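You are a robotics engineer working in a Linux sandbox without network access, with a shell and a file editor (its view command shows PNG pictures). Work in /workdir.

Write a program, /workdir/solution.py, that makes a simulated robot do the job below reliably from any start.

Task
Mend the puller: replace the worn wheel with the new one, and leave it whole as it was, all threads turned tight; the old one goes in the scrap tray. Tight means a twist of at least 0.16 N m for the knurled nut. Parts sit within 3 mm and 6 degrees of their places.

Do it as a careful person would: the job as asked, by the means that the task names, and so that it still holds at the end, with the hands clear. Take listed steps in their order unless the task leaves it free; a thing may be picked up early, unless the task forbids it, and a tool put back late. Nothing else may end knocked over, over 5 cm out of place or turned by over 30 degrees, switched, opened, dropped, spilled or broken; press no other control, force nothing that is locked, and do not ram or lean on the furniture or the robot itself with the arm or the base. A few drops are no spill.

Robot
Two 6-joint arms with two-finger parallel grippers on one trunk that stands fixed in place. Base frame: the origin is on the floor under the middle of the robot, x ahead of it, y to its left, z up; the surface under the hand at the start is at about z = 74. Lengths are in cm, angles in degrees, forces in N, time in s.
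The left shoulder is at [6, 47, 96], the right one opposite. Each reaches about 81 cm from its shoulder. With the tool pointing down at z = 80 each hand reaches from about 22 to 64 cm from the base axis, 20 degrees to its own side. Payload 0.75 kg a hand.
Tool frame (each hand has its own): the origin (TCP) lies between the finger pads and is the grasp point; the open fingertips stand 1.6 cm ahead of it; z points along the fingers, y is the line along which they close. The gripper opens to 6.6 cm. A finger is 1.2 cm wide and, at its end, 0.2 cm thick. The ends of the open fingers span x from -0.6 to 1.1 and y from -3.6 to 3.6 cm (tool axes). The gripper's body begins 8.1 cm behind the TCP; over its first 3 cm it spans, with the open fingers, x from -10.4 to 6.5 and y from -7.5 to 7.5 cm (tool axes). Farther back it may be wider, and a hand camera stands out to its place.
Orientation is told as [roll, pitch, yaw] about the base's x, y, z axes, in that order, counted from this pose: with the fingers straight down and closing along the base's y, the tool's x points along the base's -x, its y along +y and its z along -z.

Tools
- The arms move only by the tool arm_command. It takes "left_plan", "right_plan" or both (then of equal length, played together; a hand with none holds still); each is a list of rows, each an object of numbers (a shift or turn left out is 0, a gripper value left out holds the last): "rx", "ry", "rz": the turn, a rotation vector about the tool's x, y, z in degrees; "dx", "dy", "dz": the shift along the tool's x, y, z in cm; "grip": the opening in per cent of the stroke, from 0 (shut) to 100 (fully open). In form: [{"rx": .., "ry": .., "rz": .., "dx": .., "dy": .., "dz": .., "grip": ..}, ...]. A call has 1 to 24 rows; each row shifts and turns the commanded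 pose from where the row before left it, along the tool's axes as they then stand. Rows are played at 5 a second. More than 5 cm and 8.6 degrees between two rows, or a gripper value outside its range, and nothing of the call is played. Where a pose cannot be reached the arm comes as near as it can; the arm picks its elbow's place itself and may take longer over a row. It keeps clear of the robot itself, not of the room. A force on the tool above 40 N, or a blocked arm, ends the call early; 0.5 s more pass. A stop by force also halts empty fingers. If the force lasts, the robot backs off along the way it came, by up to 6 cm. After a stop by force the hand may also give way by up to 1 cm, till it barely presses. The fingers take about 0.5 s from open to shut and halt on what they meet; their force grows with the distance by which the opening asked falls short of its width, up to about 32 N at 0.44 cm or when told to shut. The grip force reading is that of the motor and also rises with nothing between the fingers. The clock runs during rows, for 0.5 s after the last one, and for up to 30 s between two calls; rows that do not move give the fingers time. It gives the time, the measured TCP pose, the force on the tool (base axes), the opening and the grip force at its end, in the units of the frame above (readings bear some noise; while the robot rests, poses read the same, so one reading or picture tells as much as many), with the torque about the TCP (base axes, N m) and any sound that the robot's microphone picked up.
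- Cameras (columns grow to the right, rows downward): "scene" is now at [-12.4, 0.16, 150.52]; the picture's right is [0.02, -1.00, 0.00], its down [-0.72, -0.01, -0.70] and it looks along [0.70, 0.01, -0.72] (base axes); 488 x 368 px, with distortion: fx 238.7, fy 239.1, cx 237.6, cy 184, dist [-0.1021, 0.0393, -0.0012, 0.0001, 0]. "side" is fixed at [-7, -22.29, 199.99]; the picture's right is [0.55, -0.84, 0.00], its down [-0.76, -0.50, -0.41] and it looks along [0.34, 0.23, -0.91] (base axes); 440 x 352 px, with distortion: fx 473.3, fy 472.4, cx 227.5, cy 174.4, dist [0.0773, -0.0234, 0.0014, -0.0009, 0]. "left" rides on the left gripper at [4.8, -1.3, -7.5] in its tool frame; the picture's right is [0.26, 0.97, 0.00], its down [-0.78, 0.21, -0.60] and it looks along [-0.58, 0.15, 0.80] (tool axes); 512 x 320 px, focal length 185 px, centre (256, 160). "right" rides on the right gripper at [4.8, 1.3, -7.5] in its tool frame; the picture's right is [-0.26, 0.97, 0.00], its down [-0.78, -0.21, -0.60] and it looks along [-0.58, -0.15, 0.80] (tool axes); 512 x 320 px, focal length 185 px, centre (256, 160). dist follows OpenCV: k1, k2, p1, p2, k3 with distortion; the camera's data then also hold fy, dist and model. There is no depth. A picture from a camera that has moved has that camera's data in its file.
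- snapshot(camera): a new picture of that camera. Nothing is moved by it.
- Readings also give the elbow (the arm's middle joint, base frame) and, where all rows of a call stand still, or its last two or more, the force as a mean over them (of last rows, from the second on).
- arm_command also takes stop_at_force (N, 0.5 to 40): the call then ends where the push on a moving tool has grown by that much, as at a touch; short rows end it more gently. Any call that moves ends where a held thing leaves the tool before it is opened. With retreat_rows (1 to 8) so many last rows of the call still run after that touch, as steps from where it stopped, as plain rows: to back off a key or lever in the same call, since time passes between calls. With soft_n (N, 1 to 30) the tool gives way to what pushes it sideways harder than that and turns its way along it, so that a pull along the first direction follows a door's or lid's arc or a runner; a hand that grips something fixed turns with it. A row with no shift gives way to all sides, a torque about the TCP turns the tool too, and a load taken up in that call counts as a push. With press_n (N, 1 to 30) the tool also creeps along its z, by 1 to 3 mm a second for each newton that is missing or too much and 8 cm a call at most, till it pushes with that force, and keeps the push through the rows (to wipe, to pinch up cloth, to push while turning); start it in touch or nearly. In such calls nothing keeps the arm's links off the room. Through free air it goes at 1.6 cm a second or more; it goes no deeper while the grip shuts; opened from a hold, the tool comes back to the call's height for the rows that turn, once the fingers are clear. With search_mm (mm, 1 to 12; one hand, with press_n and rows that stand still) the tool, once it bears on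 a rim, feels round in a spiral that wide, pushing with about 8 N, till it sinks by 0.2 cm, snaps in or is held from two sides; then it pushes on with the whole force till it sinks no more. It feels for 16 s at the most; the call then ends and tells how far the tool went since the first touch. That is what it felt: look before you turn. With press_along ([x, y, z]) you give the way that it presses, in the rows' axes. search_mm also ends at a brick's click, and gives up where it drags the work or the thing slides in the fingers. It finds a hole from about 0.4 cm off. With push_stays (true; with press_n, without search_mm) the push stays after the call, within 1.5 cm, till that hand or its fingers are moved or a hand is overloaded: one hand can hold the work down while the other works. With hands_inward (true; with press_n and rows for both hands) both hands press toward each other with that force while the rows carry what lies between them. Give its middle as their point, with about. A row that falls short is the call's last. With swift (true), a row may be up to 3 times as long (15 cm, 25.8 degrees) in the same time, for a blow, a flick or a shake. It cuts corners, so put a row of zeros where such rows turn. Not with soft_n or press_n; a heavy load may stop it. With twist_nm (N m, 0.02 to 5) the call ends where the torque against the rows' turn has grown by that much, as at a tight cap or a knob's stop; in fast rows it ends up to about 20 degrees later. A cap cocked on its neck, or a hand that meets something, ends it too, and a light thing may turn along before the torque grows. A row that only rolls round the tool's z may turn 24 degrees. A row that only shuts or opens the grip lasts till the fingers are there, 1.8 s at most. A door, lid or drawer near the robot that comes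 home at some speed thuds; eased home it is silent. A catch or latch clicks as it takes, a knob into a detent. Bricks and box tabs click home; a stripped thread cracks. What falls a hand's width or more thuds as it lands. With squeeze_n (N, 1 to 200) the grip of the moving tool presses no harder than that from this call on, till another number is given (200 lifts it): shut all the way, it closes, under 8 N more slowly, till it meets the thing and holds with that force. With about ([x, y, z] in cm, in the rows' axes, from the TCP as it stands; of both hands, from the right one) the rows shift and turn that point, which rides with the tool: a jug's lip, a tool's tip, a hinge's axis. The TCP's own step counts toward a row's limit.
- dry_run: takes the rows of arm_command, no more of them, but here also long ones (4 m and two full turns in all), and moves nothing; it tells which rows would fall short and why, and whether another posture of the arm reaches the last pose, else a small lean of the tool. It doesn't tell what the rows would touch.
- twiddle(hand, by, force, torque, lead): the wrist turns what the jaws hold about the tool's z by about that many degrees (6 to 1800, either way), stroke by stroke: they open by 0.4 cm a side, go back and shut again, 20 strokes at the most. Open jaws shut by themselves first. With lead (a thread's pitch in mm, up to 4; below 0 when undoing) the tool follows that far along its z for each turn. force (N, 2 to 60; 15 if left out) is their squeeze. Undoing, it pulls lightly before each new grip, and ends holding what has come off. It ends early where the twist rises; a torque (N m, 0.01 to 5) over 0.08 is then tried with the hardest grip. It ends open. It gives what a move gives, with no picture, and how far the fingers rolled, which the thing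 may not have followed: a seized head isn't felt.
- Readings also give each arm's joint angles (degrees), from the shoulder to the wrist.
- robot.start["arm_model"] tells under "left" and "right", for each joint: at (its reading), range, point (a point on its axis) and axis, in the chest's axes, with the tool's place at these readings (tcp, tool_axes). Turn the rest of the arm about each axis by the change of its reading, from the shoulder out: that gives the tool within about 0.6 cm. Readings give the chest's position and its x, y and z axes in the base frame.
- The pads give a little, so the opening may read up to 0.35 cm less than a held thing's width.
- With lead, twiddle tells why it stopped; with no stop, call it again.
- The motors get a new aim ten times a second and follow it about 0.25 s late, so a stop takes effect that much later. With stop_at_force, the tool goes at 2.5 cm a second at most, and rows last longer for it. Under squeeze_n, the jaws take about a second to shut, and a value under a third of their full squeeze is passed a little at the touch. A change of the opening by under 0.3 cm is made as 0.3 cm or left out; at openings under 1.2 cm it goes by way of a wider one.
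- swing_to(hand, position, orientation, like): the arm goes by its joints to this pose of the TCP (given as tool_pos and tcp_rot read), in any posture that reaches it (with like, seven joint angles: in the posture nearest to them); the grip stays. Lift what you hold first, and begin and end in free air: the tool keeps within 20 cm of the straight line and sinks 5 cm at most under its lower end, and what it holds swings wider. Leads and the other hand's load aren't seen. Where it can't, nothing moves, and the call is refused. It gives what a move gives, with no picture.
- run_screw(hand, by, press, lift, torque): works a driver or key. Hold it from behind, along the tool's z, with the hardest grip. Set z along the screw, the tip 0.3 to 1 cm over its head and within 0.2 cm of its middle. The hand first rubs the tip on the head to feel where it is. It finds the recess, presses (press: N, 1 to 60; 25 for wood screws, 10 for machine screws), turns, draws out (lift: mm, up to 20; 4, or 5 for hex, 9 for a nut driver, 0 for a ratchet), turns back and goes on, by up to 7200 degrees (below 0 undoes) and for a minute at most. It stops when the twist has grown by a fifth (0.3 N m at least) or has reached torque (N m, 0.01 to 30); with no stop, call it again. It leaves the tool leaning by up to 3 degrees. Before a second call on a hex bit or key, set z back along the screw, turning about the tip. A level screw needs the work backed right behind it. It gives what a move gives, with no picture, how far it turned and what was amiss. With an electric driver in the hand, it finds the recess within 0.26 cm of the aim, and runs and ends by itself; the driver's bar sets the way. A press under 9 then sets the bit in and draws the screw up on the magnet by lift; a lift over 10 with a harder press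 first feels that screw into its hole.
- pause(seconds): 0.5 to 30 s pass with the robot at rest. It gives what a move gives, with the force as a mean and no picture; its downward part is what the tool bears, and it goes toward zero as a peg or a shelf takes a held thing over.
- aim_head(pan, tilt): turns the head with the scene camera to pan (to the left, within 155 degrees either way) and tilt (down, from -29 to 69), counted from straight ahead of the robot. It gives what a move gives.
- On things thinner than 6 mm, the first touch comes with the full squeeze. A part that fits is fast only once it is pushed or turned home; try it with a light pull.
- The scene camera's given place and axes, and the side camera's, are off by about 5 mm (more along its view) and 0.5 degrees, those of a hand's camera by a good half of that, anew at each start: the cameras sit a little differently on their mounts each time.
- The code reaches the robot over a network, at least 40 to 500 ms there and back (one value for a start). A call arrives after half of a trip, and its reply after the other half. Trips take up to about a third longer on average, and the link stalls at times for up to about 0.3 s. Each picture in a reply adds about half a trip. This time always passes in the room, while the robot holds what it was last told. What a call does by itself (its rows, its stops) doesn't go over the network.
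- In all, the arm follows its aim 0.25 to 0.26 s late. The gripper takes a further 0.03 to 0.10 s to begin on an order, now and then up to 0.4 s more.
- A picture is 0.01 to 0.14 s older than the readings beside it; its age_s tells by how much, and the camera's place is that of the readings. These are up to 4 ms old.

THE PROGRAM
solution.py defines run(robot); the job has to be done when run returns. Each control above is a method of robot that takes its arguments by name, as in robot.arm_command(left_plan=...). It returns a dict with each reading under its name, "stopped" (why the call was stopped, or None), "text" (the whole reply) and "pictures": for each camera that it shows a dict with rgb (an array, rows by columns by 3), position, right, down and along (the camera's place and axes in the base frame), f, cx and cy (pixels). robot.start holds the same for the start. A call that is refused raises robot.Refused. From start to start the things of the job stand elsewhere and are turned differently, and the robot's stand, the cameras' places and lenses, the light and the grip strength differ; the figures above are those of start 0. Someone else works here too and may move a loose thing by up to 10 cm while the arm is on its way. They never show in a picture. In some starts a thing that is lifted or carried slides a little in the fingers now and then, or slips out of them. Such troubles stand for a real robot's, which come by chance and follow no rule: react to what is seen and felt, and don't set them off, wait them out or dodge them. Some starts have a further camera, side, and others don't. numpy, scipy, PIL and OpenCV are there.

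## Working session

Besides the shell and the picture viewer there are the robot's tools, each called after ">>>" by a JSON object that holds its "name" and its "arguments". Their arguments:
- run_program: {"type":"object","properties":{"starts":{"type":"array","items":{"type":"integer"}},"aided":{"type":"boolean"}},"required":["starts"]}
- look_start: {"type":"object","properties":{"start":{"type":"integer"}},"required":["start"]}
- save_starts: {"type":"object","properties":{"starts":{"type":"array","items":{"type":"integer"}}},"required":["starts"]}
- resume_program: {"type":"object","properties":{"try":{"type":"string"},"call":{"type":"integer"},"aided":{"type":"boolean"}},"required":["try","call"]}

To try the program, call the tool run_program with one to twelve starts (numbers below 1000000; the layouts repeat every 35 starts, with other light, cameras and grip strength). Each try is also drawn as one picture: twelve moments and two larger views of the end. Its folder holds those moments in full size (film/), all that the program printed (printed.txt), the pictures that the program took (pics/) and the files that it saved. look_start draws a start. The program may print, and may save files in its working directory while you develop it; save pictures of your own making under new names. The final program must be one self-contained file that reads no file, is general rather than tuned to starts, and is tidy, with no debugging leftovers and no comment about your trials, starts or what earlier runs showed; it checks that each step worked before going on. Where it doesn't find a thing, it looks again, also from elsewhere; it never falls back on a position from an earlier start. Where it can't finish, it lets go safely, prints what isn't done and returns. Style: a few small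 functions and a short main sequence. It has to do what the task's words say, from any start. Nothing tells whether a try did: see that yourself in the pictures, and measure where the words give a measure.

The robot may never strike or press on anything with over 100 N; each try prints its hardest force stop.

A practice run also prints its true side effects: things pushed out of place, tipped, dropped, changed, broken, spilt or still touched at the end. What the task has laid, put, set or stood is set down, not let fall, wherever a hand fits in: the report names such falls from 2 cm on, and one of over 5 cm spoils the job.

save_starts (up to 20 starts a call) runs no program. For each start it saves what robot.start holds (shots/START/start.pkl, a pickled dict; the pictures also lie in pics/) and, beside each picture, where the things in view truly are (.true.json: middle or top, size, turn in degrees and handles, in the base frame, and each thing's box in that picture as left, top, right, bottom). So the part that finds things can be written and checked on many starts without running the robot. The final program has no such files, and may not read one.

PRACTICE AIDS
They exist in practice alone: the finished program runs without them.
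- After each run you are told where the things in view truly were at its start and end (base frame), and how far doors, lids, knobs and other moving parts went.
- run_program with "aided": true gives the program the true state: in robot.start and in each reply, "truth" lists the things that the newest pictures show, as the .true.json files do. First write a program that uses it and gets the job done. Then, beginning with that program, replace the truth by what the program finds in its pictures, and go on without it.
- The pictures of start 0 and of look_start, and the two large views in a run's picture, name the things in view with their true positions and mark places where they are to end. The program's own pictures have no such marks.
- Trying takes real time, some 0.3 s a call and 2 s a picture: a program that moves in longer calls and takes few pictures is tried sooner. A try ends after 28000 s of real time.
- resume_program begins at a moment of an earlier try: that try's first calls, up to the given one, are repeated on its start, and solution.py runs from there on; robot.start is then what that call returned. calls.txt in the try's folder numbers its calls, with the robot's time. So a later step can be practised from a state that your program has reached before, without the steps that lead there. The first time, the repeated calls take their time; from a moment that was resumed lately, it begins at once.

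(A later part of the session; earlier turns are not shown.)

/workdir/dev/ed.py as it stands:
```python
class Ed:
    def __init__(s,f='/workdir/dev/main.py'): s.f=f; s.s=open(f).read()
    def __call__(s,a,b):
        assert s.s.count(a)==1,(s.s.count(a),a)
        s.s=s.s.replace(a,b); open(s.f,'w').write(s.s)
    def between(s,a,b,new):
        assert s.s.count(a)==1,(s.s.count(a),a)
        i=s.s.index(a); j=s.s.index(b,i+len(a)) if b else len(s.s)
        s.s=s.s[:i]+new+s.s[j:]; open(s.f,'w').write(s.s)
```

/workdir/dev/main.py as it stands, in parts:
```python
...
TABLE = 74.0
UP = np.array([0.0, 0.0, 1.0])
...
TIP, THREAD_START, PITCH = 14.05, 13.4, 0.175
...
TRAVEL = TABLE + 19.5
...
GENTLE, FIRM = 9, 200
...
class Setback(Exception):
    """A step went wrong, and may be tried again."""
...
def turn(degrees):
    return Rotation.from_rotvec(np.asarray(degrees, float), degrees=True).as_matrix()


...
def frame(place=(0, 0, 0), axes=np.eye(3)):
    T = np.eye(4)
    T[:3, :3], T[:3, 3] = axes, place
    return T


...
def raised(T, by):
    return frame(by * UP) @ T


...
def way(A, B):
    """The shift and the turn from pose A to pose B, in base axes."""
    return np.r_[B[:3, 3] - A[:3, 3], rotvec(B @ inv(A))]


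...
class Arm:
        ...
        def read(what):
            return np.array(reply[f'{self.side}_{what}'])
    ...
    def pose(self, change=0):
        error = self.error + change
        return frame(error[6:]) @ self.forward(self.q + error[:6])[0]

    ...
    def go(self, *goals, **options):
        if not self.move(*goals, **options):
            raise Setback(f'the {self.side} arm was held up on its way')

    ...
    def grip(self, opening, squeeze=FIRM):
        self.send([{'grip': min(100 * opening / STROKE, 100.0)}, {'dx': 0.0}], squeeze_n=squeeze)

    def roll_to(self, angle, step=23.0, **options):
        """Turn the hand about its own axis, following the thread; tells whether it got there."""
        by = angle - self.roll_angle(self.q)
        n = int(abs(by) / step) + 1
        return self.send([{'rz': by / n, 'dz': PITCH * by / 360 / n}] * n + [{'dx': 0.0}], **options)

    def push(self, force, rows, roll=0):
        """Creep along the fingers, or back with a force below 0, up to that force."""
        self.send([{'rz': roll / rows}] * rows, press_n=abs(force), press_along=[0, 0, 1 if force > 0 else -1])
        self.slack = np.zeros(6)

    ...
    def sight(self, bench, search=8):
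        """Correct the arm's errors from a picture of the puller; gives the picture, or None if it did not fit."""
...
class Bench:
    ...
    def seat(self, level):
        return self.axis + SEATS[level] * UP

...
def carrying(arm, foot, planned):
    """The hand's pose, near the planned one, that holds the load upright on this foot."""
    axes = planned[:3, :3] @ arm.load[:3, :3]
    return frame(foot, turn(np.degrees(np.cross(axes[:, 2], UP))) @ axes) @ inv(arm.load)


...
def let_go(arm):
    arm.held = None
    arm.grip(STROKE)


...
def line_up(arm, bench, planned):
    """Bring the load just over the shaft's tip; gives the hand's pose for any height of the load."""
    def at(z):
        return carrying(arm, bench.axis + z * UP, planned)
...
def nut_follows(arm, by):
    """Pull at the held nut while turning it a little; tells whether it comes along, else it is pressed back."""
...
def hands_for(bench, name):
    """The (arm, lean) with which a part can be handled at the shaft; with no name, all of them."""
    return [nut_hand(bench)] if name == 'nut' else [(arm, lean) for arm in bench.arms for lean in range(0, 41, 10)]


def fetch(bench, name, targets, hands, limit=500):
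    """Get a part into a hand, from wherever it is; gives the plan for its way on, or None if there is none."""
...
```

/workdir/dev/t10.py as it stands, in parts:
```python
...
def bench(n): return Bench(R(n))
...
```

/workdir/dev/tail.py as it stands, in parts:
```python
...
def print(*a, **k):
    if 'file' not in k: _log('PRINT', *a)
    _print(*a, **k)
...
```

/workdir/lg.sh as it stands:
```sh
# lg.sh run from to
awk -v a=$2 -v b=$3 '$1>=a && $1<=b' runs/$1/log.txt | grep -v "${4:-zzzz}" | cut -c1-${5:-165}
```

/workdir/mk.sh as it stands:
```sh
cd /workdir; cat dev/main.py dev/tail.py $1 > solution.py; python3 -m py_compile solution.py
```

```bash
cd /workdir; sh lg.sh 029_start10 214 266 "match" 140
```

```text
214  361    TRUE wheel [0.  0.  3.4] tilt 0 yaw 116.0
214  361    fit9 share 0.92 [-0.13 -0.09 -0.11  0.06 -0.16 -0.06  0.03 -0.    0.02]
214  361    fit_part sleeve -> ([34.21 26.95 79.58],0.78)
214  361    height_on_shaft sleeve -> 5.58
214  361    plan wheel -> (4.41,left,30,45,[34.21 26.95 82.  ],[33.72 26.87 84.38])
214  361 == pick_up left  wheel 30 45
215  364    l move [ -1.46 -23.1   11.9 ] miss [-0.19  0.03 -0.28] 0.5 F [ 0.7 -0.6  2.3] w 6.61
216  364    fit_part wheel -> ([38.99  2.8  74.01],0.89)
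217  366    l move [  2.3  -23.79   5.84] miss [ 0.11  0.05 -0.05] 0.5 F [-2.6  4.6  1.7] w 6.61
218  366    TRUE wheel [  7.2 -21.8   0. ] tilt 0 yaw -69.0
218  366    fit_part wheel -> ([41.25  5.01 74.08],0.91)
218  366 PRINT Setback: the wheel is not where it was.
218  366 == recover  wheel
219  367    grip 100 6.61 0.1
220  369    l move [ -4.18 -22.84  17.5 ] miss [-0.13  0.13 -0.59] 0.9 F [ 1.7 -2.  -3. ] w 6.61
220  369 == search left  wheel
221  372    l move [  3.08 -17.22  22.54] miss [0.09 0.2  0.48] 1.1 F [-4.   5.6 -1.9] w 6.61
222  372    fit_part wheel -> ([41.41  4.47 74.01],0.93)
222  372    plan wheel -> (6.98,left,40,60,[34.21 26.95 82.  ],[34.1  27.58 84.28])
222  372 == pick_up left  wheel 40 60
223  376    l move [ -0.4  -23.79  10.71] miss [-0.09 -0.13 -0.05] 0.6 F [ 0.1 -0.9  2.8] w 6.61
224  376    fit_part wheel -> ([41.12  4.99 73.99],0.87)
225  377    l move [  3.75 -22.51   5.34] miss [ 0.03  0.26 -0.02] 0.6 F [-1.9  4.3  2.2] w 6.61
226  377    fit_part wheel -> ([41.16  5.07 74.04],0.94)
227  379    l move [  5.37 -22.16   3.43] miss [-0.02 -0.31  0.23] 0.4 F [-2.3  4.8  1.6] w 6.61
228  380    l move [  6.32 -21.99   2.28] miss [ 0.14  0.01 -0.01] 0.4 F [-3.6  4.5  2.2] w 6.61
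229  382    grip 0 5.4 32.5
230  383    l move [  6.55 -22.03   5.22] miss [-0.07  0.34 -0.77] 0.9 F [ 2.8 -7.  -6.2] w 5.40
230  383 == put_on left  [34.1  27.58 84.28]
231  388    l move [-2.07 12.25 18.1 ] miss [-0.22 -0.25  0.21] 1.9 F [0.6 0.5 1.6] w 5.40
232  388    TRUE wheel [-2.9 11.6 16. ] tilt 1 yaw -161.0
232  388    held est [-2.21 11.51 16.11] load [1.1  0.   1.97]
232  388    fit_part wheel -> ([32.02 38.38 90.16],0.76)
232  388    fit_part wheel -> ([32.01 38.4  90.17],0.76)
232  388    fit9 share 0.86 [ 0.63 -0.07 -0.1  -1.37  0.1   0.12 -0.04 -0.01  0.06]
233  390    l move [-0.11  0.51 18.72] miss [ 0.05  0.19 -0.41] 0.6 F [-4.   2.1  0. ] w 5.40
234  390    TRUE wheel [-0.1  0.3 16. ] tilt 1 yaw -159.0
234  390    held est [ 0.04  0.21 16.13] load [1.01 0.01 1.99]
234  390    fit_part wheel -> ([34.23 27.14 90.15],0.75)
234  390    fit_part wheel -> ([34.23 27.15 90.16],0.73)
234  390    fit9 share 0.86 [ 0.11  0.14  0.15  0.01 -0.01  0.06 -0.01  0.01  0.02]
235  392    l move [-0.09  0.51 17.5 ] miss [ 0.14 -0.11  0.14] 0.4 F [1.2 0.3 2.3] w 5.40
236  393    l move [-0.09  0.51 16.65] miss [-0.04  0.03  0.07] 0.1 F [0.6 0.3 1.8] w 5.40
237  394    grip 0 5.43 8.5
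238  396    l move [-0.09  0.51 14.85] miss [0.04 0.05 0.07] 0.1 F [0.6 0.2 2.2] w 5.43
239  398    l move [-0.09  0.51 13.35] miss [ 0.   -0.28  0.5 ] 0.6 F [-2.7  1.2 10.7] w 5.43
240  399    l move [-0.09  0.51 12.15] miss [-0.13 -0.25  0.14] 1.0 F [-3.5 -1.1 12.8] w 5.43
241  401    !! ['stopped in row 3 (left hand): the held thing left the tool; the commanded pose is now the measured one']
241  401    l move [-0.09  0.51 11.15] miss [-0.25  0.22 -0.45] 1.2 F [-0.7  0.7  1.1] w 5.05
241  401 PRINT Setback: the left arm was held up on its way.
241  401 == recover  wheel
242  403    l move [-0.34  0.73 19.5 ] miss [-0.22  0.19 -0.21] 0.4 F [-0.3 -0.6 -5.5] w 5.02
243  404    grip 0 4.94 30.4
244  407    l move [-5.02  3.57 22.54] miss [ 0.05 -0.11  0.03] 0.6 F [-2.6  2.6 -2.2] w 4.94
245  407    TRUE wheel [-4.   2.5 22.2] tilt 38 yaw -123.0
245  407    held est [-5.43  3.78 20.42] load [ 0.99 -0.02  1.98]
245  407    fit_part wheel -> ([28.83 31.08 94.46],0.30)
245  407    fit_part wheel -> ([28.78 31.35 94.65],0.31)
245  407    fit9 share 0.96 [-0.08  0.28  0.08  0.51  0.28  1.32  0.   -0.03  0.02]
245  407    plan wheel -> (5.00,left,40,0,[34.21 26.95 82.  ],[33.58 26.84 84.28])
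245  407 == put_on left  [33.58 26.84 84.28]
246  410    l move [-12.31  -2.19  18.04] miss [0.25 0.1  0.05] 0.8 F [-0.2 -0.3  0.6] w 4.94
247  410    TRUE wheel [-11.3  -2.4  18.4] tilt 14 yaw -73.0
247  410    held est [-11.53  -2.    15.95] load [ 0.99 -0.02  1.98]
247  410    fit_part wheel -> ([22.45 25.24 89.9 ],0.31)
247  410    fit_part wheel -> ([22.09 25.32 89.97],0.34)
247  410    fit9 share 0.88 [ 0.26 -0.2  -0.08  0.64 -0.06 -0.26  0.   -0.01  0.02]
248  412    l move [-0.51 -0.09 18.7 ] miss [ 0.    0.08 -0.38] 0.6 F [-2.7  3.7 -0.6] w 4.94
249  412    TRUE wheel [ 0.7  0.3 18.7] tilt 14 yaw -73.0
249  412    held est [-0.02  0.08 16.16] load [ 0.99 -0.02  1.98]
249  412    fit_part wheel -> ([34.15 27.46 90.11],0.29)
249  412    fit_part wheel -> ([34.21 27.77 90.02],0.31)
249  412    fit9 share 0.91 [-0.52  0.19 -0.11 -0.16  0.22 -0.17 -0.03  0.02 -0.03]
250  414    l move [-0.51 -0.09 17.5 ] miss [-0.07 -0.22  0.04] 0.2 F [0.9 0.3 1.4] w 4.94
251  415    l move [-0.51 -0.09 16.65] miss [ 0.02 -0.11  0.15] 0.3 F [ 0.3 -0.3  1.3] w 4.94
252  416    grip 0 5.02 8.1
253  418    l move [-0.51 -0.09 14.85] miss [0.01 0.15 0.11] 0.1 F [ 0.4 -0.4  2.7] w 5.02
254  420    l move [-0.51 -0.09 13.35] miss [ 0.05  0.06 -0.05] 0.4 F [ 0.4 -1.2  1.8] w 5.02
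255  421    l move [-0.51 -0.09 12.15] miss [-0.06  0.04 -0.06] 0.5 F [-1.1 -0.7  0.8] w 5.02
256  422    l move [-0.51 -0.09 11.15] miss [-0.06  0.04  0.04] 0.3 F [-7.1  5.4  8. ] w 4.98
257  424 PRINT Setback: the wheel slipped out of the fingers.
257  424 == recover  wheel
258  425    grip 100 6.61 0.0
259  426    l move [-6.5  -1.22 17.5 ] miss [-0.1  -0.03  0.13] 0.3 F [ 1.  -0.5 -3.3] w 6.61
260  429    l move [-5.02  3.57 22.54] miss [-0.19  0.01 -0.38] 0.4 F [-3.2  3.  -2. ] w 6.61
261  429    TRUE wheel [0.1 0.  8. ] tilt 0 yaw -78.0
261  429    fit9 share 0.71 [ 0.15  0.42  0.06 -0.35 -0.28  0.04  0.02 -0.04 -0.02]
261  429    fit_part wheel -> ([34.22 26.95 82.05],0.89)
261  429    height_on_shaft wheel -> 8.05
261  429    plan pulley -> (1.81,left,0,0,[34.21 26.95 84.2 ],[34.21 26.95 86.52])
261  429 == pick_up left  pulley 0 0
262  433    l move [-1.41 13.36 13.32] miss [ 0.04 -0.04  0.24] 0.1 F [ 0.  -0.3  1.5] w 6.61
263  433    fit_part pulley -> ([32.91 40.23 74.03],0.90)
264  435    l move [-1.3  13.28  6.32] miss [-0.15  0.11  0.03] 0.2 F [ 0.8 -0.4  2.6] w 6.61
265  435    fit_part pulley -> ([32.79 40.24 74.07],0.96)
266  436    l move [-1.42 13.29  3.82] miss [ 0.14 -0.03 -0.06] 0.2 F [-0.1  0.1  3.5] w 6.61
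```

```bash
cd /workdir; cat > ins.py <<'EOF'
import sys,glob,re,numpy as np
np.set_printoptions(precision=1,suppress=True,linewidth=200)
R=[]
for pat in sys.argv[1:]:
  for d in sorted(glob.glob('/workdir/runs/%s_*'%pat)):
    L=open(d+'/log.txt').read().split('\n'); plan=''
    for i,l in enumerate(L):
        if ' plan ' in l: plan=re.sub(r',\[.*','',l.split('plan ')[1])
        if '== put_on' in l:
            F=[];M=[];on=False;last=None
            for m in L[i+1:]:
                if 'grip 100' in m or '==' in m: break
                if 'grip 0' in m: on=True; F.append(last[0]); M.append(last[1])
                if ' move ' in m:
                    last=(float(re.findall(r'F \[(.*?)\]',m)[0].split()[2]),float(re.findall(r'miss \[(.*?)\]',m)[0].split()[2]))
                    if on: F.append(last[0]); M.append(last[1])
            if len(F)>2: R.append((d.split('/')[-1],plan,np.array(F),np.array(M)))
rise=np.array([r[2][1:3].max()-r[2][0] for r in R]); print(len(R),np.percentile(rise,[10,50,75,90,95,100]))
for r in sorted(R,key=lambda r:-(r[2][1:-1].max()-r[2][0]))[:22]: print(*r)
EOF
python3 ins.py 026 028 029
```

```text
105 [-0.3  1.1  2.3  3.9  4.9 13.3]
029_start10 new wheel -> (13.07,left,30,90 [ 1.3  1.5 14.6  3.5  3.8  7.4] [-0.1  0.2  0.5 -0.1 -0.1  0.1]
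029_start10 wheel -> (6.98,left,40,60 [ 1.8  2.2 10.7 12.8  1.1] [ 0.1  0.1  0.5  0.1 -0.5]
026_start32 wheel -> (1.00,left,20,0 [ 2.5  1.6  6.5 13.   4.8  4.9] [-0.1  0.5  0.5  0.7 -0.3  0.1]
029_start31 wheel -> (2.12,left,20,15 [ 2.2  2.3  5.2 12.   4.5  5. ] [ 0.1  0.2  0.4  0.7 -0.2  0.2]
028_start10 new wheel -> (16.89,left,40,-15 [ 0.4  1.4  4.  10.2  8.4 11.1] [-0.  -0.   0.1  0.   0.2 -0.1]
028_start13 wheel -> (1.33,left,20,15 [ 1.5  1.4  2.5 10.7  9.7  5.7  4.9] [-0.1  0.1  0.1  0.9  0.3 -0.4 -0. ]
029_start25 new wheel -> (5.65,left,30,60 [0.1 2.3 8.8 3.1 3.6 4.4] [-0.   0.1  0.4 -0.2 -0.1  0.1]
028_start18 wheel -> (1.95,right,20,15 [ 2.3  1.9  4.5 10.   4.4  4.7] [ 0.2  0.1  0.3  0.5 -0.2  0. ]
028_start19 wheel -> (1.97,left,20,30 [1.8 1.8 4.5 9.5 2.  3.5] [-0.   0.2  0.4  0.4 -0.3  0.1]
026_start7 wheel -> (1.78,left,20,15 [2.1 2.5 2.  9.7 3.4 3.1] [ 0.1  0.3  0.1  0.5 -0.3  0. ]
029_start21 wheel -> (0.90,left,10,-30 [1.5 1.7 4.6 8.5 3.6 6.3] [ 0.   0.   0.4  0.4 -0.1 -0.1]
026_start8 wheel -> (1.11,left,20,15 [2.  1.1 1.  8.2 2.4 2.6] [ 0.2  0.   0.   0.5 -0.3  0.1]
026_start32 sleeve -> (2.73,left,20,45 [-3.4  0.9  1.6  1.7  2.7  1.4  7.4] [-0.1  0.7 -0.   0.1  0.  -0.1  0.1]
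026_start27 new wheel -> (3.20,right,30,-15 [1.5 0.4 6.6 2.7 2.1 5.5] [-0.1  0.2  0.5 -0.2  0.   0.1]
028_start10 sleeve -> (6.03,left,30,45 [ 2.1  2.7  7.1  4.5  3.2 17.2] [ 0.   0.1  0.1 -0.1 -0.1  0.2]
028_start12 pulley -> (0.25,left,10,0 [-1.9  0.9 -0.3  2.8  5. ] [-0.3  0.8 -0.2  0.5  0. ]
026_start32 pulley -> (1.01,left,20,0 [-0.9  1.1  3.6  9.3] [-0.1  0.2  0.4  0.6]
028_start17 new wheel -> (4.21,right,30,0 [1.  1.6 5.5 2.5 3.5 3.8] [ 0.2  0.4  0.5 -0.1  0.2  0.2]
029_start30 pulley -> (3.35,right,0,-15 [-3.3  1.2 -1.3  0.2] [ 0.1  0.1 -0.1  0.3]
029_start22 new wheel -> (7.12,left,30,-45 [1.9 0.9 5.8 5.3 1.9 4.5] [ 0.  -0.1  0.4  0.1 -0.1  0.1]
029_start23 sleeve -> (0.51,left,10,15 [-0.3  1.8  3.5  2.5  2.7  2.3] [-0.1  0.4  0.2  0.1  0.1 -0. ]
029_start29 wheel -> (1.75,left,10,0 [1.2 1.3 4.6 2.5 3.1 2.9] [ 0.   0.2  0.4 -0.1  0.1 -0. ]
```

```bash
cd /workdir; cat > tko.py <<'EOF'
import sys,glob,re,numpy as np
np.set_printoptions(precision=1,suppress=True,linewidth=200)
R=[];H=[];S=[]
for pat in sys.argv[1:]:
  for d in sorted(glob.glob('/workdir/runs/%s_*'%pat)):
    L=open(d+'/log.txt').read().split('\n'); plan=''
    for i,l in enumerate(L):
        if ' plan ' in l: plan=re.sub(r',\[.*','',l.split('plan ')[1])
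        if 'fit9' in l: S.append(float(l.split('share')[1].split()[0]))
        if 'held est' in l:
            s=[float(re.findall(r',([\d.]+)\)',m)[-1]) for m in L[i+1:i+3] if 'fit_part' in m]
            if s: H.append((max(s),d.split('/')[-1],l.split()[0],plan))
        if '== take_off' in l:
            F=[];M=[];on=False;slip=False
            for m in L[i+1:]:
                if '==' in m: break
                if 'left the tool' in m: slip=True
                if 'grip 0' in m: on=True
                if ' move ' in m and on:
                    F.append(float(re.findall(r'F \[(.*?)\]',m)[0].split()[2])); M.append(float(re.findall(r'miss \[(.*?)\]',m)[0].split()[2]))
            R.append((d.split('/')[-1],plan,np.array(F),np.array(M),slip))
print(len(R),np.percentile([r[2][0] for r in R],[0,5,10,25,50,90]),np.percentile([r[3][0] for r in R],[0,5,10,25,50,90]))
for r in sorted(R,key=lambda r:r[2][0])[:10]: print(*r)
print(len(H),sorted(H)[:12]); print(sorted(S)[:30])
EOF
python3 tko.py 026 028 029
```

```text
110 [-14.5 -11.9 -11.4  -9.   -6.7  -4.6] [-1.4 -1.4 -1.3 -1.  -0.8 -0.2]
029_start23 worn wheel -> (12.49,right,30,30 [-14.5] [-1.3] True
028_start19 worn wheel -> (12.48,right,30,30 [-13.5  -4.6] [-1.4  0.5] False
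029_start23 worn wheel -> (9.43,right,30,-30 [-13.1  -4.3] [-1.3  0.4] False
029_start22 worn wheel -> (12.52,right,30,-30 [-12.3  -3.3] [-1.3  0.5] False
029_start21 worn wheel -> (11.67,right,30,0 [-12.2  -3.9] [-1.4  0.3] False
028_start15 worn wheel -> (11.70,right,30,0 [-11.9  -4.6] [-1.4  0.4] False
029_start23 wheel -> (6.49,right,20,0 [-11.9  -1.5] [-1.3  0.8] False
028_start17 worn wheel -> (11.69,right,30,0 [-11.6  -4.3] [-1.4  0.2] False
026_start8 wheel -> (4.25,left,20,0 [-11.5  -4.4] [-1.3  0.5] False
028_start15 wheel -> (3.23,left,10,0 [-11.4  -5. ] [-1.2  0.2] False
412 [(0.31, '029_start10', '245', 'wheel -> (6.98,left,40,60'), (0.31, '029_start10', '249', 'wheel -> (5.00,left,40,0'), (0.34, '029_start10', '247', 'wheel -> (5.00,left,40,0'), (0.67, '029_start22', '192', 'sleeve -> (2.09,left,10,-45'), (0.69, '026_start27', '236', 'nut -> (4.12,right,0,0'), (0.69, '028_start12', '229', 'pulley -> (0.25,left,10,0'), (0.69, '029_start22', '190', 'sleeve -> (2.09,left,10,-45'), (0.7, '028_start13', '234', 'pulley -> (0.55,left,10,-15'), (0.71, '028_start13', '236', 'pulley -> (0.55,left,10,-15'), (0.72, '026_start10', '118', 'sleeve -> (10.68,left,30,45'), (0.72, '029_start25', '171', 'sleeve -> (3.07,left,10,0'), (0.73, '028_start10', '212', 'new wheel -> (16.89,left,40,-15')]
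[0.67, 0.67, 0.68, 0.69, 0.69, 0.7, 0.7, 0.71, 0.71, 0.72, 0.73, 0.73, 0.73, 0.73, 0.73, 0.74, 0.74, 0.74, 0.74, 0.74, 0.74, 0.75, 0.75, 0.76, 0.76, 0.76, 0.77, 0.77, 0.77, 0.77]
```

```bash
cd /workdir; python3 - <<'EOF'
import sys; sys.path.insert(0,'/workdir/dev')
from ed import Ed
e=Ed()
e('''        self.held, self.load, self.lean, self.troubles = None, None, 0, []''','''        self.held, self.load, self.askew, self.lean, self.troubles = None, None, False, 0, []''')
e('''            if max(share, better) > 0.55:
''','''            self.askew = max(share, better) < 0.53
            if not self.askew:
''')
e('''        if share < 0.7:
            self.doubt''','''        if share < 0.64:
            self.doubt''')
e('''    arm.held, arm.load = name, inv(arm.pose()) @ frame(foot)
''','''    arm.held, arm.load, arm.askew = name, inv(arm.pose()) @ frame(foot), False
''')
e('''def take_off(arm, bench, name, lean, swing):''','''def slide(arm, bench, planned, z, lag):
    """Move the load along the shaft to a height; if it lags so far, a twist to and fro frees it. Gives its lag."""
    goal = carrying(arm, bench.axis + z * UP, planned)
    arm.go(goal, step=0.6)
    if abs(way(arm.pose(), goal)[2]) > lag:
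        arm.go(*(frame(bench.axis, turn(a * UP)) @ frame(-bench.axis) @ arm.pose() for a in (8, -8, 0)))
    return abs(way(arm.pose(), goal)[2])


def take_off(arm, bench, name, lean, swing):''')
e('''    arm.go(carrying(arm, foot + 1.5 * UP, grasp), step=0.75)
''','''    slide(arm, bench, grasp, foot[2] - TABLE + 1.5, 1.0)
''')
e('''    arm.go(at(TIP + 2.5))
    arm.sight(bench)
''','''    arm.go(at(TIP + 2.5))
    arm.sight(bench)
    if arm.askew:
        raise Setback(f'the {arm.held} sits askew in the fingers')
''')
e.between('''    at = line_up(arm, bench, planned)
    arm.grip(0, GENTLE - 2)''','''    let_go(arm)
    bench.stack.append(name)''','''    line_up(arm, bench, planned)
    arm.grip(0, GENTLE - 2)
    for z in [z for z in (12.7, 11.4, 10.4, 9.2) if z > seat + 1.3] + [seat + 1, seat - 0.2]:
        if not any(slide(arm, bench, planned, z, 0.35 + 0.3 * (z < seat)) < 0.7 for _ in range(3)):
            raise Setback(f'the {name} does not slide down the shaft')
''')
e.between('def nut_follows','def regrip_nut','''def nut_follows(arm, by):
    """Pull at the held nut while turning it a little; tells whether it comes along.

    A short way may be the fingers sliding on it: only a loose nut then goes back under a push.
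    """
    before = arm.pose()
    arm.push(-7, 16, by)
    after = arm.pose()
    moved = norm(way(before, after)[:3])
    if 0.35 < moved < 1.2:
        arm.push(4, 8)
        return way(after, arm.pose())[2] < -0.25
    return moved >= 1.2


''')
e('''            bench.stack.pop()
            arm.go(raised(arm.pose(), 1.5), step=1)
            arm.roll_to(0)
''','''            arm.go(raised(arm.pose(), max(TRAVEL - arm.pose()[2, 3], 0.5)), step=1)
            bench.stack.pop()
            arm.roll_to(0)
''')
e('''        how = fetch(bench, name, seat, hands_for(bench, name), 18)
        if how is None:
''','''        askew = bench.working.held and bench.working.askew
        how = None if askew else fetch(bench, name, seat, hands_for(bench, name), 18)
        if how is None:
''')
e('''    """Move a part that lies awkwardly to a spot from where a hand can bring it to its seat."""''',
'''    """Move a part that lies or is held awkwardly to a spot from where a hand can bring it to its seat."""''')
EOF
sh mk.sh; awk 'length>120' dev/main.py; cat > sm2.py <<'EOF'
"""short summary: setbacks, drops (true pose after), final"""
import sys,glob,re,numpy as np
for d in sorted(glob.glob('/workdir/runs/%s_*'%sys.argv[1]),key=lambda s:int(s.split('start')[-1])):
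    L=open(d+'/log.txt').read().split('\n'); out=[]; step=''
    F=[np.linalg.norm(np.array(re.findall(r'F \[(.*?)\]',l)[0].split(),float)) for l in L if ' move ' in l]
    tw=[re.findall(r'\[(.*?)\]',l)[0].split(',')[2].strip() for l in L if 'roll 3 ' in l]
    for i,l in enumerate(L):
        if '== ' in l and 'recover' not in l and 'search' not in l: step=l.split('== ')[1].split()[0]
        if 'PRINT' in l and 'is mended' not in l: out.append('%s %s: %s'%(l.split()[0],step,l.split('PRINT ')[1].replace('Setback: ','')[:60]))
        if '!!' in l and 'torque grew' not in l and 'left the tool' not in l: out.append(l.split()[0]+' !!'+l.split('!!')[1][:110])
        if 'TRUE' in l:
            for t in l.split('TRUE')[1].split(';'):
                if int(float(t.split('tilt')[1].split()[0]))>12: out.append(l.split()[0]+' TILT'+t)
        if 'Error' in l or l.startswith('<run'): out.append(l[:150])
    print('##',d.split('/')[-1],'t',L[-2].split()[1],'F%.0f'%max(F+[0]),'tw',tw[-1:], ' | '.join(out[:9]))
EOF
```

```text
(no output)
```

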